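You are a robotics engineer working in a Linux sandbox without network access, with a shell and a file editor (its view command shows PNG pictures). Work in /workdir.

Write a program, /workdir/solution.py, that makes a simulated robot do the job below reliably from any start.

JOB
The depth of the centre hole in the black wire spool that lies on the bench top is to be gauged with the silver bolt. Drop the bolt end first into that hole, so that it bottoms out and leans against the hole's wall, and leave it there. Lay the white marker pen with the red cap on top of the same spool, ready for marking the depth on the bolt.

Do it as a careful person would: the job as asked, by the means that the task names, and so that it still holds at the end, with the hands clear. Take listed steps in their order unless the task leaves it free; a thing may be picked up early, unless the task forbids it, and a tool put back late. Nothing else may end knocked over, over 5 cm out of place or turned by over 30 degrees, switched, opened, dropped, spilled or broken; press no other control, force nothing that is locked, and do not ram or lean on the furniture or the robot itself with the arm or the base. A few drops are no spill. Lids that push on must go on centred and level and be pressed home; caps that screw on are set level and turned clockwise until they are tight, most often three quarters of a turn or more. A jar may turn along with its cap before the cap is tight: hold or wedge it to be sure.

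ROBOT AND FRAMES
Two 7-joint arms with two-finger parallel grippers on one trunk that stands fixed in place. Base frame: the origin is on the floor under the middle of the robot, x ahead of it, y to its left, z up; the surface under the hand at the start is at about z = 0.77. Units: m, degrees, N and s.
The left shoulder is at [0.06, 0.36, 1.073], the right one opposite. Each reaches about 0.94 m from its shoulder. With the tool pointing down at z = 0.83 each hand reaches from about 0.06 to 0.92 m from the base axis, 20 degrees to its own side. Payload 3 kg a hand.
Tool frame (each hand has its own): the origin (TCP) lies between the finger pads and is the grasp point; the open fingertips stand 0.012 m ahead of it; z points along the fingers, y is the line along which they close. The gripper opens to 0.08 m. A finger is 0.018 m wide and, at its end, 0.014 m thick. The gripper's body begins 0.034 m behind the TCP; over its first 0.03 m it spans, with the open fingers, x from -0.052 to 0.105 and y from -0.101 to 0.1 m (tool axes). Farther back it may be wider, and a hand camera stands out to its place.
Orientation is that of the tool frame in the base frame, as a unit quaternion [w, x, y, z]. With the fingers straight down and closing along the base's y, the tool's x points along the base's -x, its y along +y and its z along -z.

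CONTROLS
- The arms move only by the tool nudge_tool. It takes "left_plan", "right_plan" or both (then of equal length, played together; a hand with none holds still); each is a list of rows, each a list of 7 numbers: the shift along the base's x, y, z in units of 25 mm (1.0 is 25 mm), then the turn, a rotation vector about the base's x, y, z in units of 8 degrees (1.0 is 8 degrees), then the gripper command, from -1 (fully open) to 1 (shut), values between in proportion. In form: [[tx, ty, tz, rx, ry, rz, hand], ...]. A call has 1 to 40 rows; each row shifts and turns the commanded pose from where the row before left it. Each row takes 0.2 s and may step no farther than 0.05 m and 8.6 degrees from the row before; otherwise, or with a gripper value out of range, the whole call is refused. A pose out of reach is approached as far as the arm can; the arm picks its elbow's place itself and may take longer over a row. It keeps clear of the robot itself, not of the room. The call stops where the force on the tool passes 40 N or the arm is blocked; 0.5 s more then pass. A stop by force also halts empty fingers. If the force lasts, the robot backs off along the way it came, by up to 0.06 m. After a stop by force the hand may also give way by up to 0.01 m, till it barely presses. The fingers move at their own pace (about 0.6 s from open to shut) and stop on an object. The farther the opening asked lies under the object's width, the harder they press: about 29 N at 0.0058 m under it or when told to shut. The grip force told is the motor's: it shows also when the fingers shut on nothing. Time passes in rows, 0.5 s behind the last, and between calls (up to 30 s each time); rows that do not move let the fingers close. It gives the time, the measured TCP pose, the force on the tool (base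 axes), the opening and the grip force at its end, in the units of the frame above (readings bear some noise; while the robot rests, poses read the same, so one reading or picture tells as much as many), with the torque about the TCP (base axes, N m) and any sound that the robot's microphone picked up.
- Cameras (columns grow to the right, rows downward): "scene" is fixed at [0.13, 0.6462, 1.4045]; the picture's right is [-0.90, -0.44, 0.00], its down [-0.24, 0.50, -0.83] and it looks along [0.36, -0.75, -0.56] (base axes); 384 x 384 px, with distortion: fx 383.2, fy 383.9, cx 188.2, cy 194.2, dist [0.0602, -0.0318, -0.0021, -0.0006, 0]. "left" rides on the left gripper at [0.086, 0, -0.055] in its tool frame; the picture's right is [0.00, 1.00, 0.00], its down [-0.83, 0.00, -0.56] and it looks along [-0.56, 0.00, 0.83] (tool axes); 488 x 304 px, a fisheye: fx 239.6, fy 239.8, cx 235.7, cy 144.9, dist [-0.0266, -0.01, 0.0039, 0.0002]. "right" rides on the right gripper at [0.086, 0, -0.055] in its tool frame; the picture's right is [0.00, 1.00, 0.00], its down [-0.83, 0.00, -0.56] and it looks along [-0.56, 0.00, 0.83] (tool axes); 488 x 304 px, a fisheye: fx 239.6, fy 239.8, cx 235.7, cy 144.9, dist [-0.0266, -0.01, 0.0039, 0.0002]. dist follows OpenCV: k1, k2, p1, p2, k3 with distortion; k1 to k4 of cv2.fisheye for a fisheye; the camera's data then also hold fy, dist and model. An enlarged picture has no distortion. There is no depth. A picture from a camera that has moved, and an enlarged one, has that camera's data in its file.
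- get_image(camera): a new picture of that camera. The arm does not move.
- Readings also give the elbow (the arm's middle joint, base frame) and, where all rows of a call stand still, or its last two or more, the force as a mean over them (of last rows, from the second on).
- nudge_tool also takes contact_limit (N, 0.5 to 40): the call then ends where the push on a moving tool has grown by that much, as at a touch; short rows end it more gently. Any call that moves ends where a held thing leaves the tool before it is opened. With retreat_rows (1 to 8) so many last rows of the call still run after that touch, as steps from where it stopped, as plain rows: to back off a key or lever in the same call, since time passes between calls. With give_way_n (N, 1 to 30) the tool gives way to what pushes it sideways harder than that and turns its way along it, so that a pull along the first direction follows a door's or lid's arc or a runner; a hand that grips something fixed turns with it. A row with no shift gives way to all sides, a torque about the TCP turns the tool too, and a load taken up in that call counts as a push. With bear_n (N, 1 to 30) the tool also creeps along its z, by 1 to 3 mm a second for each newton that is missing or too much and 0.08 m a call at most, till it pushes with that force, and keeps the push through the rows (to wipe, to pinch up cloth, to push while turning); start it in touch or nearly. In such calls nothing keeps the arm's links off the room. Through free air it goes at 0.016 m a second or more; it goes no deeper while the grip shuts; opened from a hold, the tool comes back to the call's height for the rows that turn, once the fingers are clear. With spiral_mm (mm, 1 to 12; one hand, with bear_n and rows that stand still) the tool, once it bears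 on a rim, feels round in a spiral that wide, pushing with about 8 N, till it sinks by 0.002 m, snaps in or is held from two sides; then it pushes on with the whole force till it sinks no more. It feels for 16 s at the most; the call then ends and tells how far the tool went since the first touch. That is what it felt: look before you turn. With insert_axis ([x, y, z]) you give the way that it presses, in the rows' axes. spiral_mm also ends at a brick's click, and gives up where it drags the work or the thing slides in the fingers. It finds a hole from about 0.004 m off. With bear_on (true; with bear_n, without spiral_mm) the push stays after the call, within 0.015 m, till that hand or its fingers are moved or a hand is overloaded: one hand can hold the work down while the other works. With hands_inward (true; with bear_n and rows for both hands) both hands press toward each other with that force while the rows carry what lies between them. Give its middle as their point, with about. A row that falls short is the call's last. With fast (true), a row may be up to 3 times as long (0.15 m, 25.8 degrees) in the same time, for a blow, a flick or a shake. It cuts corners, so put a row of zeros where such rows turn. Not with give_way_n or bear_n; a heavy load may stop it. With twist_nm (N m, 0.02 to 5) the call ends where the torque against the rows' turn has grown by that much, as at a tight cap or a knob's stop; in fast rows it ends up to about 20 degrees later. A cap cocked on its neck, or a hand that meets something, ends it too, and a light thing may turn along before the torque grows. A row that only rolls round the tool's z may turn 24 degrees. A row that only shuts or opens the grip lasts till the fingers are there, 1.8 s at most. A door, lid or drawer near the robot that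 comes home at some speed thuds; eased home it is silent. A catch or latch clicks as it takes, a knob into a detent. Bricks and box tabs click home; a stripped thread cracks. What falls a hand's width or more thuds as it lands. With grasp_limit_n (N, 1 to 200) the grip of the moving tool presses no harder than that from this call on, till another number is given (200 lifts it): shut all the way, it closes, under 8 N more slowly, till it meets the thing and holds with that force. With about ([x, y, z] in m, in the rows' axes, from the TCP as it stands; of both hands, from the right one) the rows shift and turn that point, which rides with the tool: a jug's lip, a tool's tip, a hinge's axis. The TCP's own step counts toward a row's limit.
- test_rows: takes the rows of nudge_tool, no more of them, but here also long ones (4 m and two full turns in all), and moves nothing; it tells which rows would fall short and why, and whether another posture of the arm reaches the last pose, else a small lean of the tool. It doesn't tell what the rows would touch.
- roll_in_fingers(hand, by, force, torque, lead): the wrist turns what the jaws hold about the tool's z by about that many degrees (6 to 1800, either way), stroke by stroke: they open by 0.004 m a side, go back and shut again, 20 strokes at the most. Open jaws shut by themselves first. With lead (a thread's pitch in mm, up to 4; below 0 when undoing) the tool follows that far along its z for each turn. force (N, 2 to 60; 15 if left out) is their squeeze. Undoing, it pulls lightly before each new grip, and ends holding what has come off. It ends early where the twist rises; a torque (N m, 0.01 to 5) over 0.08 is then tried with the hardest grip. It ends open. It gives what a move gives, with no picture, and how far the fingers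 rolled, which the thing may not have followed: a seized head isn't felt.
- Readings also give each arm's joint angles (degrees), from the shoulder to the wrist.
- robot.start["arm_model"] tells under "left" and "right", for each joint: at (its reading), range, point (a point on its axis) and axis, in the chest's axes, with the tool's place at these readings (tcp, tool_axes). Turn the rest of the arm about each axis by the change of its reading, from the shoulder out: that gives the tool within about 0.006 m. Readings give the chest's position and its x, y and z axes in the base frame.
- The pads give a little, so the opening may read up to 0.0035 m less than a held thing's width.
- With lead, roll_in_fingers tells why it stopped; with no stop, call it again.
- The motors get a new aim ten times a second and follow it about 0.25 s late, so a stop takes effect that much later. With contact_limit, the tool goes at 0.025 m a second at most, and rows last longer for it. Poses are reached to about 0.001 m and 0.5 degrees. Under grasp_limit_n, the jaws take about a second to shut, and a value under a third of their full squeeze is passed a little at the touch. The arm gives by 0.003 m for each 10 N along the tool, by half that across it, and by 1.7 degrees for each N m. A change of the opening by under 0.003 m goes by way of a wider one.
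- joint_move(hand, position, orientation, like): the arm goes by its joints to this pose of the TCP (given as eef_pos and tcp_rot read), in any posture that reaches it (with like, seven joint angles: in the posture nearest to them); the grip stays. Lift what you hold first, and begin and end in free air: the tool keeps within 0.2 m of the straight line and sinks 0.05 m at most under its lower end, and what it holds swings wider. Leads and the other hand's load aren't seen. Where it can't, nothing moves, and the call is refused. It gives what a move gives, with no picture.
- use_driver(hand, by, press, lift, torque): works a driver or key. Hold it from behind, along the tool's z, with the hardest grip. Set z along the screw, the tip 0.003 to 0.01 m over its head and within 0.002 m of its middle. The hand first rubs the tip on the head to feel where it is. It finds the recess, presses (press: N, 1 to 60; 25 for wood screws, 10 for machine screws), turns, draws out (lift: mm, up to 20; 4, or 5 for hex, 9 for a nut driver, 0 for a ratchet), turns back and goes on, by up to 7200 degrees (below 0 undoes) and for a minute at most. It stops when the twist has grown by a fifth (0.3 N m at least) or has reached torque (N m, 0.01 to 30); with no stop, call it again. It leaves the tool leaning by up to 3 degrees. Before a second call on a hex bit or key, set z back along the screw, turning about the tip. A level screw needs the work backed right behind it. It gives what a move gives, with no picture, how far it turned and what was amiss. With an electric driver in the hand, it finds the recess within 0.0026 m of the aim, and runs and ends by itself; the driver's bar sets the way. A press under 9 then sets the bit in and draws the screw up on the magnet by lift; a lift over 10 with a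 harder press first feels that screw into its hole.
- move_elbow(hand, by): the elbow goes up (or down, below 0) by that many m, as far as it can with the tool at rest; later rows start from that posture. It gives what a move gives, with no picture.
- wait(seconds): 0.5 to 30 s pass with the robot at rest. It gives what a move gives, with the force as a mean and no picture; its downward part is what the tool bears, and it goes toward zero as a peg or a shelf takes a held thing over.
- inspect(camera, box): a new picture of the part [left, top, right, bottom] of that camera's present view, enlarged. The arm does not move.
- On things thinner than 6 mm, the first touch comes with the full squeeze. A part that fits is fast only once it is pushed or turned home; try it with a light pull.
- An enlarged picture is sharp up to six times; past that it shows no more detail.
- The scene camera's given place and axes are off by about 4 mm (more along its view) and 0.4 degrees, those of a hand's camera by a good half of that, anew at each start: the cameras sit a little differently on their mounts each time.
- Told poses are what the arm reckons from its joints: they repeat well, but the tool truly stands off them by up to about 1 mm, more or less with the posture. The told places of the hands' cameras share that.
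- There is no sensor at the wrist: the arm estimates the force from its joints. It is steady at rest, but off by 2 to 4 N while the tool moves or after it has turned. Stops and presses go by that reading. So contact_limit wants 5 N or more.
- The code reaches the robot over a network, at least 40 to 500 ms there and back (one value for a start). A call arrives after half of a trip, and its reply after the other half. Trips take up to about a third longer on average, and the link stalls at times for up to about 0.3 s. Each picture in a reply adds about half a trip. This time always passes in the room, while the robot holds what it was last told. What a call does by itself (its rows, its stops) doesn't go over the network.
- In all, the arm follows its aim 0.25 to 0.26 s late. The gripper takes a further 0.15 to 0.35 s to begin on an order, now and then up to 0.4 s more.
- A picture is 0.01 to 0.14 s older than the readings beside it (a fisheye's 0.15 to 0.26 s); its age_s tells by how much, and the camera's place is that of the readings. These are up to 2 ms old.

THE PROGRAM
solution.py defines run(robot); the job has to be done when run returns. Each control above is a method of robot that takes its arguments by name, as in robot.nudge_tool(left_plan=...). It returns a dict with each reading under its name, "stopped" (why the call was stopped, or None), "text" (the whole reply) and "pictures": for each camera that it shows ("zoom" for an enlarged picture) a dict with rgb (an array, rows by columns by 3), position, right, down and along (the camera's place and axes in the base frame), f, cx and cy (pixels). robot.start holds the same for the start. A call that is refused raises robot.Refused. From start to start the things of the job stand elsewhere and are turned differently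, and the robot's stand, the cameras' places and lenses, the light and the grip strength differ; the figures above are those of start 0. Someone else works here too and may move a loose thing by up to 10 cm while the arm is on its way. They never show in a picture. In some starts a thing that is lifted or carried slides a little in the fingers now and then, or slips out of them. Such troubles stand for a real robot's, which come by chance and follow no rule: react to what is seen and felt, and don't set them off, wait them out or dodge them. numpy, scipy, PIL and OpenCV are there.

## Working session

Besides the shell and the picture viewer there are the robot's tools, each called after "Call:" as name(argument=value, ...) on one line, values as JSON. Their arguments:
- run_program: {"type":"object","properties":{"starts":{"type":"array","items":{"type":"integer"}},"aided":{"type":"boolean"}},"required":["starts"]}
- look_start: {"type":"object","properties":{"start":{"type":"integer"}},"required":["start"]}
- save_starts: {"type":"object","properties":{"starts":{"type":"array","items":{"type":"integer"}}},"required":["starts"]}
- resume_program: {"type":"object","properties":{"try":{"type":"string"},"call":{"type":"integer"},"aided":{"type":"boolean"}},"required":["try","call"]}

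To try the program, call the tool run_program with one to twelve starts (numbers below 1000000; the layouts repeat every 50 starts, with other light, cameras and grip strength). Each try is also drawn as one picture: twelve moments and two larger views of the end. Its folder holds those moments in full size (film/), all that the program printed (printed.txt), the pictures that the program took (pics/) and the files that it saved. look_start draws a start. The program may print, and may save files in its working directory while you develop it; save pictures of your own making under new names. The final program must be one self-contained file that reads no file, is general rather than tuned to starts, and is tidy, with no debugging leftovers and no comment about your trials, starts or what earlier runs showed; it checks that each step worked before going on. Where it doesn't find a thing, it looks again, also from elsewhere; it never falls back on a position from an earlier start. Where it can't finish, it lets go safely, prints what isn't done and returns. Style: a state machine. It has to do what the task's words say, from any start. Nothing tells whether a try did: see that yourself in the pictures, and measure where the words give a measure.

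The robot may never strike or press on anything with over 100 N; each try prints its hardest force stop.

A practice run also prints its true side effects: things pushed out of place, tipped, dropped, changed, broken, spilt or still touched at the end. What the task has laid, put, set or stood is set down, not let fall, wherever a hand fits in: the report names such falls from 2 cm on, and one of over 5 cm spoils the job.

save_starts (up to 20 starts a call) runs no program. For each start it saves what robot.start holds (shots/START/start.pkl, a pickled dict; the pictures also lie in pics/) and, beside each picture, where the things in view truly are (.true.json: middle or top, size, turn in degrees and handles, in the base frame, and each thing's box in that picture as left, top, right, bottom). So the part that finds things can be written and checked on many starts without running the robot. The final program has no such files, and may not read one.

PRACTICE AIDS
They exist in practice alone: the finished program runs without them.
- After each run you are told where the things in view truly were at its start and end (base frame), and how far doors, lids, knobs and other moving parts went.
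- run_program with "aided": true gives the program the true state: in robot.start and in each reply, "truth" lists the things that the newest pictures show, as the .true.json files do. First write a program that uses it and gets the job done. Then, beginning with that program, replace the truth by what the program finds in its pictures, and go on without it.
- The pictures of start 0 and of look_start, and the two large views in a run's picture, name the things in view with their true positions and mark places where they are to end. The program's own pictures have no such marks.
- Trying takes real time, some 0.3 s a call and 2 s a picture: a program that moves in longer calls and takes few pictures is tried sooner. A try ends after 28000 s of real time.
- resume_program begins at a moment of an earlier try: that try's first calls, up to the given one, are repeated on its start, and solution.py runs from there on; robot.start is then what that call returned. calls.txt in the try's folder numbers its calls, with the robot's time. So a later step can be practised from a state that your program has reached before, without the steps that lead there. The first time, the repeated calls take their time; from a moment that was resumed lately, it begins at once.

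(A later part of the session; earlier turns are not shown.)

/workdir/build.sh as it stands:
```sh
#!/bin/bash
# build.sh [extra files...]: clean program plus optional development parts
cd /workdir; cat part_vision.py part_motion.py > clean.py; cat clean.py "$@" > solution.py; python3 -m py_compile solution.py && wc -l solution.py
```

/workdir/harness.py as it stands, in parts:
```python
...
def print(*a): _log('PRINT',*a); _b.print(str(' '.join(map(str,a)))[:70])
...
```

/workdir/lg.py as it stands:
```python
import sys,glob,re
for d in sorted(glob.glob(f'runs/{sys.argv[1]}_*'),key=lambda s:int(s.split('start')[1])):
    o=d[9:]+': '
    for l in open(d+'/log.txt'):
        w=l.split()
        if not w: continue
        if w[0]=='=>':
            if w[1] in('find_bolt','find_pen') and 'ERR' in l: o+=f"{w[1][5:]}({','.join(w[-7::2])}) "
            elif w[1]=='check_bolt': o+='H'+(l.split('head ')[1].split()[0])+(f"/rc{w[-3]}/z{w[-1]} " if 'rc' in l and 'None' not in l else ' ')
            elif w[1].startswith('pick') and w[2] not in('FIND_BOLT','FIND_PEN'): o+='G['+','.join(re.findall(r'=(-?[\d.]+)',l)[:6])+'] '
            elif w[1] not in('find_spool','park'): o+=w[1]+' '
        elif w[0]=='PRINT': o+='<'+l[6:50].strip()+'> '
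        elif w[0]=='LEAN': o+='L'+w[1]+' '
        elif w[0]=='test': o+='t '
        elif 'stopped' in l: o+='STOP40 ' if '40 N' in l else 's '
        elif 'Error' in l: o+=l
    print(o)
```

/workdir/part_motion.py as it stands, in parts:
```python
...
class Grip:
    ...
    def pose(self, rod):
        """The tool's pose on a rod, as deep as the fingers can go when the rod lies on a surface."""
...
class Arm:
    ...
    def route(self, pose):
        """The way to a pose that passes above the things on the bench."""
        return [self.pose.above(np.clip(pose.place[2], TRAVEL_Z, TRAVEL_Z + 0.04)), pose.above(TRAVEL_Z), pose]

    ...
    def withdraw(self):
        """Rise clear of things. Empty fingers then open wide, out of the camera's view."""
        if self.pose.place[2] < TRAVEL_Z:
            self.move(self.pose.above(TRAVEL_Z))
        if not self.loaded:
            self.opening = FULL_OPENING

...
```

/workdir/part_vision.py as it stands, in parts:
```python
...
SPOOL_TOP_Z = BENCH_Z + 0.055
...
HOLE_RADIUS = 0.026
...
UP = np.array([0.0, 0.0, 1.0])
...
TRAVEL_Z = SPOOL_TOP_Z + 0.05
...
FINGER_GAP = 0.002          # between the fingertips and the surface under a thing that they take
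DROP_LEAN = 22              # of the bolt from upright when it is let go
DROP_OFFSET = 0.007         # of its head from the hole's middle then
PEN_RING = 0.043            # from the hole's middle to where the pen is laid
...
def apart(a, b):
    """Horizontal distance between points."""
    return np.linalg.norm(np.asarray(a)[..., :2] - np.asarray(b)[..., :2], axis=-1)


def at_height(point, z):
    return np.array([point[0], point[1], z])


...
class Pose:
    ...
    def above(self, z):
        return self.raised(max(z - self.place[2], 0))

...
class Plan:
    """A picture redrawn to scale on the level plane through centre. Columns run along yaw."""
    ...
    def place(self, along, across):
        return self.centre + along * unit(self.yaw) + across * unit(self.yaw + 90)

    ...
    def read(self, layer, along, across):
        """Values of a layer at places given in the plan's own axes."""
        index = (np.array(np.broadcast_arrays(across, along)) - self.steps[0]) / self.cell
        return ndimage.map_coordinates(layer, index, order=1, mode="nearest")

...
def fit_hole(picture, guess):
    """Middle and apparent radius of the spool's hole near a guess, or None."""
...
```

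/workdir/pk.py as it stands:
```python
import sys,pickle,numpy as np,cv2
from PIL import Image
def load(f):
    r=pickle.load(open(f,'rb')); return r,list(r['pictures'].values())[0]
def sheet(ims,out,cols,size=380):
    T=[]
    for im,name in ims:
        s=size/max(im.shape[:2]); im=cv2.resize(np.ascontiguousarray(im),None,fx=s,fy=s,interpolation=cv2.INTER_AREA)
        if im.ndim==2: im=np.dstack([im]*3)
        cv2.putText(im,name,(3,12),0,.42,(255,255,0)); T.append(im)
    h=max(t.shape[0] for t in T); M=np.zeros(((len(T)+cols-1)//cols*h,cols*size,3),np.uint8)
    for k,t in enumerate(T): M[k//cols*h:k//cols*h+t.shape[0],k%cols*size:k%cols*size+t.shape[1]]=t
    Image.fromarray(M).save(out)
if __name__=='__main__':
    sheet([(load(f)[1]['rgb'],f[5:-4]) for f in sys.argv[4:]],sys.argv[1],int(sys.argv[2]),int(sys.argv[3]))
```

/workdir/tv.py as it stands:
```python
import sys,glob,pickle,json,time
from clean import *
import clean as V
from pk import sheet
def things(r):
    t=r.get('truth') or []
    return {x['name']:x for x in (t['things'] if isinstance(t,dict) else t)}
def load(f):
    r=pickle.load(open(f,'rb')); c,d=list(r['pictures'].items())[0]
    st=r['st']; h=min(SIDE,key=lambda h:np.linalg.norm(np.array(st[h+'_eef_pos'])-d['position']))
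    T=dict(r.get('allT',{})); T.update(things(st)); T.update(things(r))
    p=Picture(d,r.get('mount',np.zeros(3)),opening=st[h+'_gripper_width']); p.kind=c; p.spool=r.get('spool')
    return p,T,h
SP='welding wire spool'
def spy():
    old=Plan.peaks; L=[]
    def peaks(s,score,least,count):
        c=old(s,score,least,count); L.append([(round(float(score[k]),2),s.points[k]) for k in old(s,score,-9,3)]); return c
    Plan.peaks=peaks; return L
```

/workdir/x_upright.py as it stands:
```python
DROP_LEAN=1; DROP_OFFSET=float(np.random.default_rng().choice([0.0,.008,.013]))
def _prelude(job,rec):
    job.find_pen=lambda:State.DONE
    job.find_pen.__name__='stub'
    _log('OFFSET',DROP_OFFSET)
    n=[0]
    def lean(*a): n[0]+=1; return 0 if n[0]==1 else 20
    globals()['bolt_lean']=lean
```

```bash
cd /workdir && python3 lg.py 009
```

```text
start0: HNone bolt(1.2,0.9,0.0,1.0) <The thing to be picked up has moved.> pick_bolt bolt(0.8,0.3,0.0,1.6) G[-0.0235,0.018,180,28,0.0,0.0] drop_bolt H15.9/rc3.2/z0.799 pen(-0.2,1.1,0.0,-0.4) G[0,0.017,0,0,0,0] lay_pen H15.9/rc3.2/z0.799 pen(-0.6,1.5,0.0,-0.3) <Done: the bolt leans in the hole and the pen> 
start1: HNone bolt(1.2,0.3,0.0,1.0) G[-0.0235,0.018,180,28,0.0,0.0] drop_bolt H16.4/rc4.1/z0.799 pen(0.2,0.6,0.0,-1.0) <The thing to be picked up has moved.> pick_pen pen(-0.2,-1.0,1.0,-0.7) G[0,0.017,0,0,0,0] lay_pen H16.3/rc4.1/z0.799 pen(0.5,-1.2,1.0,-0.6) <Done: the bolt leans in the hole and the pen> 
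start3: HNone bolt(0.7,0.4,0.0,0.0) G[-0.0235,0.018,0,-15,0.0,0.0] drop_bolt H16.3/rc3.6/z0.799 pen(0.4,0.7,0.0,-0.1) G[0,0.017,0,0,0,0] lay_pen H16.3/rc3.6/z0.799 pen(1.2,0.5,0.0,-0.5) <Done: the bolt leans in the hole and the pen> 
start5: HNone bolt(0.8,-0.5,0.0,0.7) <The thing to be picked up has moved.> pick_bolt bolt(0.3,0.9,0.0,1.2) G[-0.0235,0.018,180,28,0.0,0.0] drop_bolt H11.3/rc2.2/z0.794 pen(2.3,-0.2,0.0,-0.3) G[0,0.017,0,0,0,0] lay_pen H11.4/rc2.2/z0.794 pen(2.8,-0.8,0.0,-0.4) <Done: the bolt leans in the hole and the pen> 
start15: HNone bolt(0.2,-0.0,0.0,0.7) G[0.0,0.057,90,0,0.0,0] s free_bolt bolt(0.3,-0.2,0.0,1.4) G[-0.0235,0.018,180,28,0.0,0.0] drop_bolt H12.0/rc3.2/z0.795 pen(2.3,1.2,0.0,-0.9) G[0,0.017,0,0,0,0] lay_pen H12.1/rc3.2/z0.795 pen(2.6,1.6,0.0,-0.6) <Done: the bolt leans in the hole and the pen> 
start21: HNone bolt(-0.4,3.0,0.0,1.0) G[0.0,0.009,180,0,0.0,0] free_bolt bolt(-0.5,1.4,0.0,1.4) G[-0.0235,0.018,180,28,0.0,0.0] <drop_bolt: the held thing slipped out> drop_bolt recover HNone bolt(0.5,-0.0,1.0,-2.7) G[-0.0235,0.018,0,-15,0.0,0.0] s <drop_bolt: the held thing slipped out> drop_bolt recover HNone bolt(0.4,1.9,0.0,1.1) G[-0.0235,0.018,0,-15,0.0,0.0] drop_bolt H16.3/rc4.0/z0.799 pen(1.9,0.9,0.0,-0.2) G[0,0.017,0,0,0,0] lay_pen H16.3/rc4.0/z0.799 pen(2.0,1.0,0.0,-0.2) <Done: the bolt leans in the hole and the pen> 
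start28: HNone bolt(0.2,1.0,0.0,1.3) G[0.0,0.057,-90,0,0.0,0] free_bolt bolt(0.2,1.0,0.0,1.1) G[-0.0235,0.018,0,-15,0.0,0.0] drop_bolt H15.8/rc4.1/z0.799 pen(1.6,1.5,0.0,-0.2) G[0,0.017,180,0,0,0] lay_pen H15.8/rc4.1/z0.799 pen(1.8,0.8,0.0,-0.9) <Done: the bolt leans in the hole and the pen> 
start29: HNone bolt(0.3,0.2,0.0,2.0) G[0.0,0.057,-90,0,0.0,0] s <free_bolt: the held thing slipped out> free_bolt recover HNone bolt(-0.0,0.4,0.0,0.9) G[0.0,0.057,-90,0,0.0,0] s <free_bolt: the held thing slipped out> free_bolt recover HNone bolt(0.2,0.1,0.0,0.9) G[0.0,0.057,-90,0,0.0,0] s <free_bolt: the held thing slipped out> free_bolt recover HNone bolt(0.7,1.1,2.0,3.9) G[0.0,0.057,-90,-15,0.0,0] s free_bolt bolt(1.4,1.9,2.0,4.1) G[-0.0235,0.018,0,-15,0.0,0.0] drop_bolt H16.4/rc6.7/z0.799 pen(1.5,-0.4,0.0,-0.3) G[0,0.017,180,0,0,0] lay_pen H16.4/rc6.7/z0.799 pen(2.3,-0.2,0.0,-0.3) <Done: the bolt leans in the hole and the pen> 
start31: HNone bolt(0.1,0.2,0.0,2.2) G[-0.0235,0.018,0,-15,0.0,0.0] s <drop_bolt: the held thing slipped out> drop_bolt recover HNone bolt(-0.1,1.3,3.0,3.2) G[-0.0235,0.018,0,-15,0.0,0.0] s <drop_bolt: the held thing slipped out> drop_bolt recover HNone bolt(1.3,-1.4,1.0,-2.5) G[0.0,0.009,180,0,0.0,0] s <free_bolt: the held thing slipped out> free_bolt recover HNone bolt(1.7,0.8,3.0,3.2) G[-0.0235,0.018,0,-15,0.0,0.0] drop_bolt H15.9/rc8.0/z0.798 pen(2.0,0.7,0.0,-0.4) G[0,0.017,0,0,0,0] lay_pen H15.9/rc8.0/z0.798 pen(1.4,0.2,0.0,-0.2) <Done: the bolt leans in the hole and the pen> 
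start43: HNone bolt(0.8,0.9,0.0,0.9) G[0.0,0.057,-90,0,0.0,0] free_bolt bolt(0.6,0.9,0.0,0.5) G[-0.0235,0.018,0,-15,0.0,0.0] drop_bolt H15.7/rc4.5/z0.799 pen(1.2,0.5,0.0,-0.1) G[0,0.017,180,0,0,0] lay_pen H15.8/rc4.5/z0.799 pen(1.1,0.1,0.0,-0.6) <Done: the bolt leans in the hole and the pen> 
start47: HNone bolt(-0.9,0.5,0.0,1.7) G[-0.0235,0.018,0,-15,0.0,0.0] drop_bolt H15.6/rc5.7/z0.799 pen(1.2,1.2,0.0,-0.7) G[0,0.017,0,0,5,0] lay_pen H15.7/rc5.7/z0.799 pen(0.7,1.3,0.0,-0.4) <Done: the bolt leans in the hole and the pen> 
start49: HNone bolt(1.6,0.8,0.0,2.0) <The thing to be picked up has moved.> pick_bolt bolt(0.9,1.0,0.0,1.2) G[-0.0235,0.018,0,-8,0.0,0.0] drop_bolt H8.1/rc4.0/z0.795 pen(-0.1,1.5,0.0,0.2) G[0,0.017,180,0,5,0] s <lay_pen: the held thing slipped out> lay_pen recover H8.2/rc4.0/z0.795 pen(-0.1,0.9,1.0,-0.5) G[0,0.017,180,0,5,0] s lay_pen H8.6/rc4.0/z0.795 pen(1.1,1.5,1.0,-0.4) <Done: the bolt leans in the hole and the pen> 
```

```bash
cd /workdir && for s in 21 29 31; do echo == $s; grep -E -B2 -A2 '^=> pick_bolt' runs/009_start$s/log.txt | grep mv | sed -E 's/ F \[[^]]*\] \[[^]]*\]//; s/ mark.*//; s/\(left hand\).*\|/|/'; done
```

```text
== 21
  mv 48.3 l 33 feel [0.7368, 0.0593, 0.7835] w 0.0231  | bolt[0.738, 0.062, 0.779]y144.0t0
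  mv 49.9 l 3  [0.7368, 0.0593, 0.7836] w 0.0084  | bolt[0.737, 0.061, 0.779]y144.0t0
  mv 54.0 l 17  [0.4885, 0.2128, 0.8745] w 0.0084  | bolt[0.489, 0.214, 0.87]y179.0t0
  mv 82.5 l 32 feel [0.5166, 0.2118, 0.8418] w 0.0318  | bolt[0.488, 0.213, 0.834]y179.0t0
  mv 84.1 l 3  [0.5166, 0.2118, 0.8419] w 0.0178  | bolt[0.488, 0.213, 0.834]y179.0t0
  mv 88.7 l 20  [0.4759, 0.2009, 0.9146] w 0.0  | bolt[0.515, 0.194, 0.833]y-144.0t60
  mv 134.4 l 32 feel [0.5359, 0.2071, 0.8413] w 0.0318  | bolt[0.515, 0.194, 0.833]y-144.0t60
  mv 136.0 l 3  [0.5359, 0.2071, 0.8414] w 0.0182  | bolt[0.515, 0.194, 0.833]y-145.0t59
  mv 138.0 l 37  [0.5322, 0.2068, 0.908] w 0.0 stopped in row 7 | bolt[0.516, 0.202, 0.834]y-146.0t0
  mv 184.3 l 33 feel [0.5369, 0.2152, 0.8406] w 0.0318  | bolt[0.516, 0.202, 0.834]y-146.0t0
  mv 185.8 l 3  [0.537, 0.2152, 0.8406] w 0.0182  | bolt[0.516, 0.202, 0.834]y-146.0t0
  mv 193.9 l 37  [0.4998, 0.2004, 0.9077] w 0.0182  | bolt[0.501, 0.203, 0.882]y71.0t68
== 29
  mv 45.9 l 33 feel [0.7394, 0.1577, 0.7834] w 0.071  | bolt[0.739, 0.158, 0.779]y-40.0t0
  mv 47.5 l 3  [0.7394, 0.1577, 0.7834] w 0.0563  | bolt[0.739, 0.158, 0.779]y-39.0t0
  mv 50.1 l 12  [0.6463, 0.1182, 0.8753] w 0.0 stopped in row 9 | bolt[0.741, 0.157, 0.779]y-35.0t0
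  mv 92.6 l 33 feel [0.7415, 0.1568, 0.7831] w 0.071  | bolt[0.741, 0.157, 0.779]y-35.0t0
  mv 94.2 l 3  [0.7415, 0.1568, 0.7831] w 0.0563  | bolt[0.741, 0.157, 0.779]y-35.0t1
  mv 97.1 l 12  [0.6162, 0.1046, 0.8753] w 0.0 stopped in row 11 | bolt[0.716, 0.135, 0.779]y-30.0t0
  mv 138.4 l 33 feel [0.7161, 0.1344, 0.783] w 0.0709  | bolt[0.716, 0.135, 0.779]y-30.0t0
  mv 140.5 l 3  [0.716, 0.1343, 0.783] w 0.0563  | bolt[0.716, 0.135, 0.779]y-30.0t0
  mv 142.7 l 11  [0.6735, 0.1213, 0.8756] w 0.0 stopped in row 7 | bolt[0.714, 0.123, 0.777]y-26.0t60
  mv 185.4 l 32 feel [0.7167, 0.126, 0.7861] w 0.0709  | bolt[0.714, 0.123, 0.777]y-26.0t60
  mv 187.1 l 3  [0.7167, 0.126, 0.7861] w 0.0562  | bolt[0.715, 0.122, 0.777]y-27.0t60
  mv 189.8 l 10  [0.6107, 0.1035, 0.8746] w 0.056  | bolt[0.608, 0.1, 0.864]y-34.0t61
  mv 222.6 l 32 feel [0.5888, 0.1136, 0.8409] w 0.0325  | bolt[0.608, 0.1, 0.832]y-35.0t60
  mv 224.0 l 3  [0.5888, 0.1136, 0.8409] w 0.0182  | bolt[0.608, 0.099, 0.832]y-35.0t60
  mv 229.4 l 23  [0.5966, 0.097, 0.9077] w 0.0179  | bolt[0.596, 0.094, 0.881]y62.0t75
== 31
  mv 51.3 l 32 feel [0.7044, 0.1099, 0.7858] w 0.0321  | bolt[0.695, 0.087, 0.779]y-115.0t0
  mv 53.0 l 3  [0.7044, 0.1099, 0.7859] w 0.0181  | bolt[0.695, 0.087, 0.779]y-113.0t1
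  mv 55.5 l 34  [0.6988, 0.1069, 0.9091] w 0.0 stopped in row 8 | bolt[0.679, 0.102, 0.776]y-103.0t120
  mv 107.7 l 32 feel [0.6851, 0.1276, 0.7854] w 0.0321  | bolt[0.679, 0.102, 0.776]y-103.0t120
  mv 109.5 l 3  [0.6852, 0.1276, 0.7854] w 0.0181  | bolt[0.679, 0.102, 0.776]y-103.0t120
  mv 112.7 l 32  [0.6603, 0.1107, 0.908] w 0.0 stopped in row 11 | bolt[0.664, 0.104, 0.778]y45.0t60
  mv 157.1 l 32 feel [0.6666, 0.1045, 0.7841] w 0.0232  | bolt[0.664, 0.104, 0.778]y45.0t60
  mv 158.8 l 3  [0.6667, 0.1046, 0.7841] w 0.0084  | bolt[0.664, 0.104, 0.778]y45.0t60
  mv 161.5 l 18  [0.6473, 0.0881, 0.8747] w 0.0 stopped in row 8 | bolt[0.621, 0.088, 0.776]y-168.0t120
  mv 266.4 l 33 feel [0.6439, 0.0939, 0.7859] w 0.0319  | bolt[0.621, 0.088, 0.776]y-168.0t120
  mv 268.1 l 3  [0.6439, 0.0939, 0.7859] w 0.0181  | bolt[0.62, 0.088, 0.776]y-167.0t119
  mv 277.1 l 40  [0.5539, 0.046, 0.9073] w 0.0162  | bolt[0.555, 0.044, 0.881]y47.0t86
```

```bash
cd /workdir && python3 - <<'EOF'
s=open('part_vision.py').read()
s=s.replace("DROP_LEAN = 22 ","DROP_LEAN = 19 ").replace("DROP_OFFSET = 0.007 ","DROP_OFFSET = 0.0095")
open('part_vision.py','w').write(s)
s=open('part_motion.py').read()
s=s.replace("self.pose.above(np.clip(pose.place[2], TRAVEL_Z, TRAVEL_Z + 0.04))","self.pose.above(TRAVEL_Z)")
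open('part_motion.py','w').write(s)
EOF
./build.sh harness.py x_upright.py
```

```text
960 solution.py
```

Call:
run_program(starts=[2,4,6,8,9,11,14], aided=true)

```text
start 2: the program ran to its end; ended at 141 s after 63 calls; force stops 0; side effects: none; picture: runs/010_start2/film.png
truly, at the start (base frame, m): bolt middle [0.495, 0.348, 0.779], turned 92.0 degrees; welding wire spool middle [0.53, 0.05, 0.797], turned -90.0 degrees; marker pen middle [0.529, -0.137, 0.779], turned 63.0 degrees; abrasive sponge middle [0.665, -0.22, 0.786]; torch trigger middle [0.757, -0.133, 0.788], slid to -0.0 (shut 0.0, open 0.005); welding torch middle [0.761, -0.101, 0.788], turned -145.0 degrees; aluminium test plate middle [0.73, 0.275, 0.773], turned -92.0 degrees; gas nozzle middle [0.75, 0.062, 0.788], turned -145.0 degrees; pliers middle [0.672, 0.509, 0.778], turned -94.0 degrees; wire brush middle [0.775, 0.5, 0.79], turned -86.0 degrees
truly, at the end (base frame, m): bolt middle [0.53, 0.05, 0.792], turned -92.0 degrees; welding wire spool middle [0.53, 0.05, 0.797], turned -90.0 degrees; marker pen middle [0.529, -0.137, 0.779], turned 63.0 degrees; pliers middle [0.672, 0.509, 0.778], turned -94.0 degrees
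truly, parts that move: torch trigger slides from 0 (shut) to 5 (open) mm: -0 at the start, -0 to -0 on the way, -0 at the end; front push clamp lever turns from 0 (shut) to 72 (open) degrees: -0 at the start, -0 to -0 on the way, -0 at the end; front push clamp link turns from 0 (shut) to 36 (open) degrees: -0 at the start, -0 to -0 on the way, -0 at the end; arc switch turns from 0 (shut) to 60 (open) degrees: 0 at the start, 0 to 0 on the way, 0 at the end
Done: the bolt leans in the hole and the pen lies on the spool.

start 4: the program ran to its end; ended at 168 s after 78 calls; force stops 0; side effects: none; picture: runs/010_start4/film.png
truly, at the start (base frame, m): bolt middle [0.605, 0.355, 0.779], turned 92.0 degrees; welding wire spool middle [0.503, 0.106, 0.797], turned 88.0 degrees; marker pen middle [0.503, -0.185, 0.779], turned 41.0 degrees; abrasive sponge middle [0.715, -0.22, 0.786]; torch trigger middle [0.807, -0.133, 0.788], slid to -0.0 (shut 0.0, open 0.005); welding torch middle [0.811, -0.101, 0.788], turned -145.0 degrees; gas nozzle middle [0.8, 0.062, 0.788], turned -145.0 degrees; pliers middle [0.722, 0.509, 0.778], turned -94.0 degrees; aluminium test plate middle [0.78, 0.275, 0.773], turned -92.0 degrees; wire brush middle [0.825, 0.5, 0.79], turned -86.0 degrees
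truly, at the end (base frame, m): bolt middle [0.504, 0.106, 0.792], turned -102.0 degrees; welding wire spool middle [0.503, 0.106, 0.797], turned 88.0 degrees; marker pen middle [0.503, -0.185, 0.779], turned 41.0 degrees
truly, parts that move: torch trigger slides from 0 (shut) to 5 (open) mm: -0 at the start, -0 to -0 on the way, -0 at the end; arc switch turns from 0 (shut) to 60 (open) degrees: 0 at the start, 0 to 0 on the way, 0 at the end; front push clamp lever turns from 0 (shut) to 72 (open) degrees: -0 at the start, -0 to -0 on the way, -0 at the end; work lamp switch turns from 0 (shut) to 60 (open) degrees: 60 at the start, 60 to 60 on the way, 60 at the end; front push clamp link turns from 0 (shut) to 36 (open) degrees: -0 at the start, -0 to -0 on the way, -0 at the end
The thing to be picked up has moved.
Done: the bolt leans in the hole and the pen lies on the spool.

start 6: the program ran to its end; ended at 172 s after 79 calls; force stops 0; side effects: none; picture: runs/010_start6/film.png
truly, at the start (base frame, m): bolt middle [0.585, 0.097, 0.779], turned -67.0 degrees; welding wire spool middle [0.404, -0.011, 0.797], turned 102.0 degrees; marker pen middle [0.393, -0.207, 0.779], turned 10.0 degrees; abrasive sponge middle [0.615, -0.27, 0.786]; aluminium test plate middle [0.68, 0.225, 0.773], turned -92.0 degrees; torch trigger middle [0.707, -0.183, 0.788], slid to -0.0 (shut 0.0, open 0.005); welding torch middle [0.711, -0.151, 0.788], turned -145.0 degrees; gas nozzle middle [0.7, 0.012, 0.788], turned -145.0 degrees; front push clamp lever middle [0.927, 0.093, 0.969], turned to -0.0 degrees (shut 0.0, open 72.0); front push clamp link middle [0.939, 0.093, 0.938], turned to -0.0 degrees (shut 0.0, open 36.0); wire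 brush middle [0.725, 0.45, 0.79], turned -86.0 degrees; rusty steel flat bar middle [0.8, 0.315, 0.772], turned -90.0 degrees; pliers middle [0.622, 0.459, 0.778], turned -94.0 degrees
truly, at the end (base frame, m): bolt middle [0.403, -0.01, 0.792], turned -128.0 degrees; welding wire spool middle [0.404, -0.011, 0.797], turned 102.0 degrees; marker pen middle [0.393, -0.207, 0.779], turned 10.0 degrees; pliers middle [0.622, 0.459, 0.778], turned -94.0 degrees; abrasive sponge middle [0.615, -0.27, 0.786]; arc switch middle [0.688, 0.635, 0.832], turned to 0.0 degrees (shut 0.0, open 60.0)
truly, parts that move: torch trigger slides from 0 (shut) to 5 (open) mm: -0 at the start, -0 to -0 on the way, -0 at the end; front push clamp lever turns from 0 (shut) to 72 (open) degrees: -0 at the start, -0 to -0 on the way, -0 at the end; front push clamp link turns from 0 (shut) to 36 (open) degrees: -0 at the start, -0 to -0 on the way, -0 at the end; arc switch turns from 0 (shut) to 60 (open) degrees: 0 at the start, 0 to 0 on the way, 0 at the end
The thing to be picked up has moved.
Done: the bolt leans in the hole and the pen lies on the spool.

start 8: the program ran to its end; ended at 151 s after 69 calls; force stops 0; side effects: none; picture: runs/010_start8/film.png
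truly, at the start (base frame, m): bolt middle [0.477, 0.295, 0.779], turned -90.0 degrees; welding wire spool middle [0.53, 0.0, 0.797], turned -90.0 degrees; marker pen middle [0.509, -0.19, 0.779], turned -143.0 degrees; pliers middle [0.672, 0.459, 0.778], turned -94.0 degrees; abrasive sponge middle [0.665, -0.27, 0.786]; wire brush middle [0.775, 0.45, 0.79], turned -86.0 degrees; aluminium test plate middle [0.73, 0.225, 0.773], turned -92.0 degrees; torch trigger middle [0.757, -0.183, 0.788], slid to -0.0 (shut 0.0, open 0.005); welding torch middle [0.761, -0.151, 0.788], turned -145.0 degrees; arc switch middle [0.738, 0.635, 0.832], turned to 0.0 degrees (shut 0.0, open 60.0); rusty steel flat bar middle [0.85, 0.315, 0.772], turned -90.0 degrees
truly, at the end (base frame, m): bolt middle [0.531, -0.001, 0.792], turned -118.0 degrees; welding wire spool middle [0.53, 0.0, 0.797], turned -90.0 degrees; marker pen middle [0.509, -0.19, 0.779], turned -143.0 degrees; pliers middle [0.672, 0.459, 0.778], turned -94.0 degrees
truly, parts that move: torch trigger slides from 0 (shut) to 5 (open) mm: -0 at the start, -0 to -0 on the way, -0 at the end; arc switch turns from 0 (shut) to 60 (open) degrees: 0 at the start, 0 to 0 on the way, 0 at the end; front push clamp lever turns from 0 (shut) to 72 (open) degrees: -0 at the start, -0 to -0 on the way, -0 at the end
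Done: the bolt leans in the hole and the pen lies on the spool.

start 9: the program ran to its end; ended at 146 s after 69 calls; force stops 0; side effects: none; picture: runs/010_start9/film.png
truly, at the start (base frame, m): bolt middle [0.589, 0.243, 0.779], turned 0.0 degrees; welding wire spool middle [0.45, 0.045, 0.797], turned -2.0 degrees; marker pen middle [0.521, -0.206, 0.779], turned 126.0 degrees; abrasive sponge middle [0.665, -0.27, 0.786]; torch trigger middle [0.757, -0.183, 0.788], slid to -0.0 (shut 0.0, open 0.005); welding torch middle [0.761, -0.151, 0.788], turned -145.0 degrees; aluminium test plate middle [0.73, 0.225, 0.773], turned -92.0 degrees; gas nozzle middle [0.75, 0.012, 0.788], turned -145.0 degrees; pliers middle [0.672, 0.459, 0.778], turned -94.0 degrees; wire brush middle [0.775, 0.45, 0.79], turned -86.0 degrees
truly, at the end (base frame, m): bolt middle [0.448, 0.045, 0.793], turned -98.0 degrees; welding wire spool middle [0.45, 0.045, 0.797], turned -2.0 degrees; marker pen middle [0.521, -0.206, 0.779], turned 126.0 degrees; pliers middle [0.672, 0.459, 0.778], turned -94.0 degrees
truly, parts that move: torch trigger slides from 0 (shut) to 5 (open) mm: -0 at the start, -0 to -0 on the way, -0 at the end; front push clamp lever turns from 0 (shut) to 72 (open) degrees: -0 at the start, -0 to -0 on the way, -0 at the end; front push clamp link turns from 0 (shut) to 36 (open) degrees: -0 at the start, -0 to -0 on the way, -0 at the end; arc switch turns from 0 (shut) to 60 (open) degrees: 0 at the start, 0 to 0 on the way, 0 at the end
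Done: the bolt leans in the hole and the pen lies on the spool.

start 11: the program ran to its end; ended at 363 s after 193 calls; force stops 0; side effects: none; picture: runs/010_start11/film.png
truly, at the start (base frame, m): bolt middle [0.453, 0.286, 0.779], turned -93.0 degrees; welding wire spool middle [0.417, -0.001, 0.797], turned -3.0 degrees; marker pen middle [0.416, -0.258, 0.779], turned 159.0 degrees; abrasive sponge middle [0.615, -0.27, 0.786]; aluminium test plate middle [0.68, 0.225, 0.773], turned -92.0 degrees; torch trigger middle [0.707, -0.183, 0.788], slid to -0.0 (shut 0.0, open 0.005); wire brush middle [0.725, 0.45, 0.79], turned -86.0 degrees; welding torch middle [0.711, -0.151, 0.788], turned -145.0 degrees; pliers middle [0.622, 0.459, 0.778], turned -94.0 degrees; front push clamp lever middle [0.927, 0.093, 0.969], turned to -0.0 degrees (shut 0.0, open 72.0); gas nozzle middle [0.7, 0.012, 0.788], turned -145.0 degrees
truly, at the end (base frame, m): bolt middle [0.469, 0.029, 0.831], turned -56.0 degrees; welding wire spool middle [0.417, -0.001, 0.797], turned -3.0 degrees; marker pen middle [0.416, -0.258, 0.779], turned 159.0 degrees; pliers middle [0.622, 0.459, 0.778], turned -94.0 degrees; abrasive sponge middle [0.615, -0.27, 0.786]; arc switch middle [0.688, 0.635, 0.832], turned to 0.0 degrees (shut 0.0, open 60.0)
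truly, parts that move: torch trigger slides from 0 (shut) to 5 (open) mm: -0 at the start, -0 to -0 on the way, -0 at the end; front push clamp lever turns from 0 (shut) to 72 (open) degrees: -0 at the start, -0 to -0 on the way, -0 at the end; arc switch turns from 0 (shut) to 60 (open) degrees: 0 at the start, 0 to 0 on the way, 0 at the end; front push clamp link turns from 0 (shut) to 36 (open) degrees: -0 at the start, -0 to -0 on the way, -0 at the end; front push clamp plunger slides from 0 (shut) to 35 (open) mm: 0.7 at the start, 0.7 to 0.7 on the way, 0.7 at the end
The thing to be picked up has moved.
drop_bolt: the held thing slipped out
drop_bolt: the held thing slipped out
drop_bolt: the held thing slipped out
The thing to be picked up has moved.
find_bolt: no fitting pose is in reach
Done: the bolt leans in the hole and the pen lies on the spool.

start 14: the program ran to its end; ended at 149 s after 69 calls; force stops 0; side effects: none; picture: runs/010_start14/film.png
truly, at the start (base frame, m): bolt middle [0.523, 0.202, 0.779], turned 17.0 degrees; welding wire spool middle [0.48, -0.05, 0.797], turned -90.0 degrees; marker pen middle [0.435, -0.34, 0.779], turned -8.0 degrees; abrasive sponge middle [0.615, -0.32, 0.786]; torch trigger middle [0.707, -0.233, 0.788], slid to -0.0 (shut 0.0, open 0.005); aluminium test plate middle [0.68, 0.175, 0.773], turned -92.0 degrees; welding torch middle [0.711, -0.201, 0.788], turned -145.0 degrees; pliers middle [0.622, 0.409, 0.778], turned -94.0 degrees; wire brush middle [0.725, 0.4, 0.79], turned -86.0 degrees
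truly, at the end (base frame, m): bolt middle [0.478, -0.05, 0.793], turned -96.0 degrees; welding wire spool middle [0.48, -0.05, 0.797], turned -90.0 degrees; marker pen middle [0.435, -0.34, 0.779], turned -8.0 degrees; pliers middle [0.622, 0.409, 0.778], turned -94.0 degrees; abrasive sponge middle [0.615, -0.32, 0.786]; arc switch middle [0.688, 0.585, 0.832], turned to 0.0 degrees (shut 0.0, open 60.0)
truly, parts that move: torch trigger slides from 0 (shut) to 5 (open) mm: -0 at the start, -0 to -0 on the way, -0 at the end; arc switch turns from 0 (shut) to 60 (open) degrees: 0 at the start, 0 to 0 on the way, 0 at the end
Done: the bolt leans in the hole and the pen lies on the spool.
```

```bash
cd /workdir && python3 lg.py 010; grep OFFSET runs/010*/log.txt
```

```text
start2: HNone bolt(2.2,-0.8,0.0,0.2) G[-0.0235,0.018,180,28,0.0,0.0] drop_bolt H3.3/rc1.0/z0.799 s s tip_bolt H2.9/rc0.0/z0.792 stub <Done: the bolt leans in the hole and the pen> 
start4: HNone bolt(-0.3,0.3,0.0,0.5) <The thing to be picked up has moved.> pick_bolt bolt(-0.4,0.2,0.0,0.5) G[-0.0235,0.018,180,28,0.0,0.0] drop_bolt H18.7/rc19.1/z0.803 s tip_bolt H4.9/rc1.0/z0.792 stub <Done: the bolt leans in the hole and the pen> 
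start6: HNone bolt(0.0,-0.3,0.0,1.2) <The thing to be picked up has moved.> pick_bolt bolt(-0.5,-0.0,0.0,1.0) G[-0.0235,0.018,0,-15,0.0,0.0] drop_bolt H15.0/rc13.0/z0.799 s tip_bolt H5.6/rc1.4/z0.792 stub <Done: the bolt leans in the hole and the pen> 
start8: HNone bolt(0.8,0.2,0.0,0.3) G[-0.0235,0.018,0,-15,0.0,0.0] drop_bolt H11.4/rc9.8/z0.799 s tip_bolt H4.4/rc1.4/z0.792 stub <Done: the bolt leans in the hole and the pen> 
start9: HNone bolt(0.8,-0.2,0.0,0.7) G[-0.0235,0.018,0,-15,0.0,0.0] drop_bolt H12.8/rc11.2/z0.799 s tip_bolt H3.6/rc2.0/z0.793 stub <Done: the bolt leans in the hole and the pen> 
start11: HNone bolt(1.3,0.4,0.0,0.9) <The thing to be picked up has moved.> pick_bolt bolt(1.2,0.5,0.0,0.8) G[-0.0235,0.018,0,-15,0.0,0.0] s <drop_bolt: the held thing slipped out> drop_bolt recover HNone bolt(-0.0,-2.0,3.0,-4.5) G[-0.0235,0.018,180,28,0.0,0.0] s <drop_bolt: the held thing slipped out> drop_bolt recover HNone bolt(0.6,-1.1,3.0,-3.7) G[-0.0235,0.018,180,28,0.0,0.0] s <drop_bolt: the held thing slipped out> drop_bolt recover HNone bolt(0.1,-1.2,3.0,-3.1) G[0.0,0.057,-90,0,0.0,0] free_bolt bolt(282.1,139.6,-52.0,130.0) <The thing to be picked up has moved.> pick_bolt t t t t t t t t t t t t <find_bolt: no fitting pose is in reach> bolt(282.1,139.6,-52.0,130.0) recover H14.4/rc60.0/z0.831 s tip_bolt H13.0/rc60.0/z0.831 stub <Done: the bolt leans in the hole and the pen> 
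start14: HNone bolt(3.7,3.0,0.0,0.2) G[-0.0235,0.018,0,-15,0.0,0.0] drop_bolt H15.7/rc14.9/z0.799 s tip_bolt H3.2/rc2.0/z0.793 stub <Done: the bolt leans in the hole and the pen> 
runs/010_start11/log.txt:OFFSET 0.013
runs/010_start14/log.txt:OFFSET 0.013
runs/010_start2/log.txt:OFFSET 0.0
runs/010_start4/log.txt:OFFSET 0.013
runs/010_start6/log.txt:OFFSET 0.013
runs/010_start8/log.txt:OFFSET 0.008
runs/010_start9/log.txt:OFFSET 0.008
```

```bash
cd /workdir && ls runs/010_start11/*.pkl | sed 's/.*\///; s/.pkl//' | tr '\n' ' ' | cut -c 480-; python3 pk.py m1.png 5 300 $(ls runs/010_start11/*.pkl | sed -n '35,59p')
```

```text
lt 034_find_bolt 035_pick_bolt 036_free_bolt 037_find_bolt 038_find_bolt 039_find_bolt 040_find_bolt 041_find_bolt 042_find_bolt 043_find_bolt 044_pick_bolt 045_find_bolt 046_find_bolt 047_find_spool 048_find_spool 049_check_bolt 050_check_bolt 051_check_bolt 052_find_spool 053_find_spool 054_check_bolt 055_check_bolt 056_check_bolt 
```

View /workdir/m1.png

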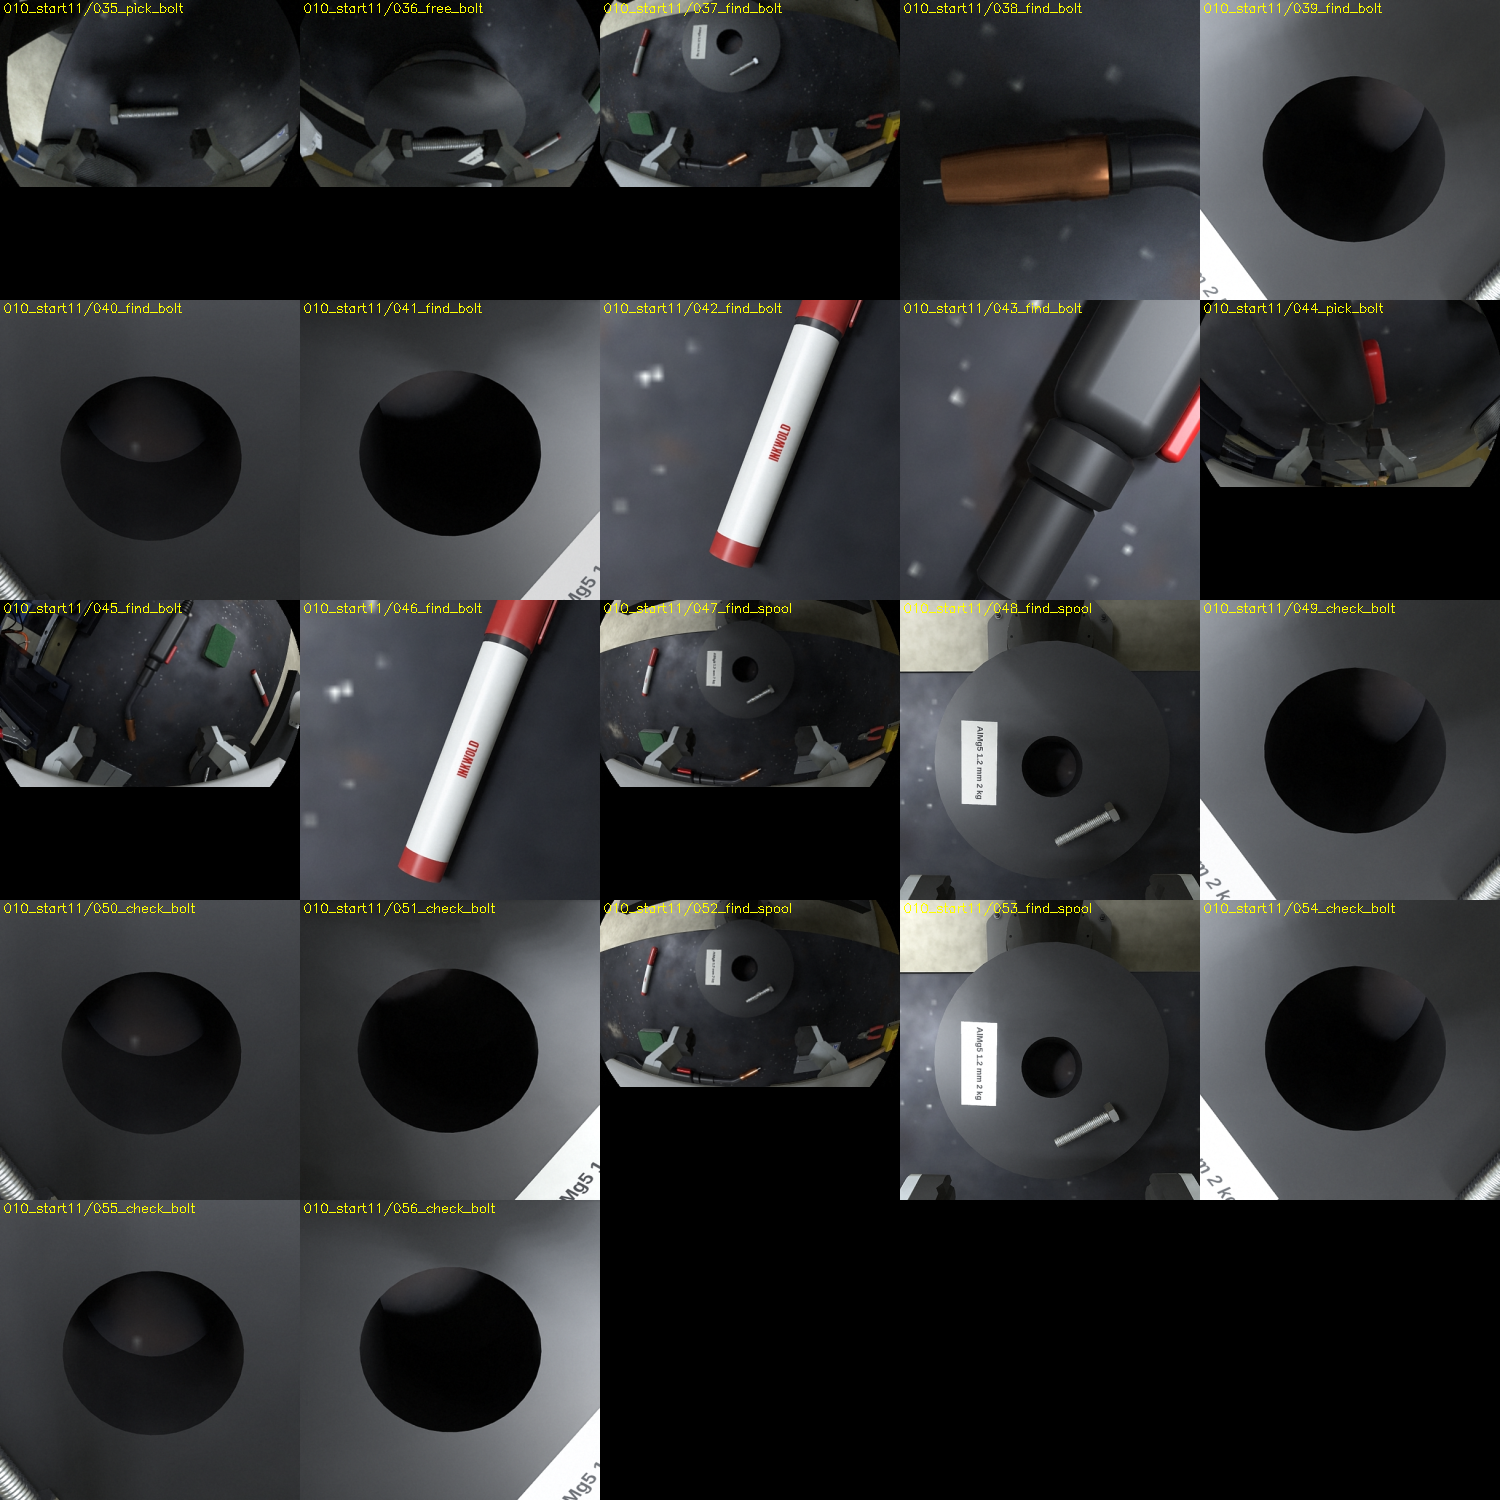

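```bash
cd /workdir && cat > holes.py <<'EOF'
from tv import *
def cases(pat):
    for d in sorted(glob.glob(f'runs/{pat}_*')):
        fs=sorted(glob.glob(d+'/*.pkl'))
        for i,f in enumerate(fs[:-3]):
            if f.endswith('find_spool.pkl') and all(g.endswith('check_bolt.pkl') for g in fs[i+1:i+4]):
                L=[load(g) for g in fs[i:i+4]]; T=L[-1][1]; P=[l[0] for l in L]; S=P[1].spool; terms=[];mid=[]
                for p in P[1:]:
                    hole=fit_hole(p,S)
                    if hole is None: break
                    terms.append(np.c_[np.eye(3)[:,:2],-p.tool_axes]); mid.append(p.eye+(hole[0]-p.eye)*HOLE_RADIUS/hole[1]-SPOOL_TOP_Z*UP)
                else:
                    fit=np.linalg.lstsq(np.vstack(terms),np.concatenate(mid),rcond=None)[0]
                    for p in P: p.eye=p.eye+p.tool_axes@fit[2:]
                    rc=apart(T['bolt']['centre'],T[SP]['centre'])*1e3 if 'bolt' in T else 999; z=T['bolt']['centre'][2] if 'bolt' in T else 0
                    yield f[5:-15],P,at_height(fit,SPOOL_TOP_Z),rc,z,T.get('bolt')
if __name__=='__main__':
    C=[c for pat in sys.argv[2:] for c in cases(pat)]; pickle.dump(C,open(sys.argv[1],'wb')); print(len(C))
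EOF
python3 holes.py holes.pk 009 010
cat > t9.py <<'EOF'
from tv import *
C=pickle.load(open('holes.pk','rb')); ims=[]
want=['010_start4','010_start14','010_start2/','009_start31','009_start3/','009_start47']
for w in want:
    n,P,S,rc,z,t=[c for c in C if c[0].startswith(w) and c[3]<30][0]
    for p in P:
        g=Plan(p,S,0.028,0.00015).rgb.mean(-1); ims.append((np.clip(np.sqrt(g/120)*255,0,255).astype(np.uint8),f'{n} rc{rc:.0f}'))
n,P,S,rc,z,t=[c for c in C if c[0].startswith('010_start9') and c[3]<30][1]
sheet(ims,'m1.png',8,230)
EOF
python3 t9.py
```

```text
69
```

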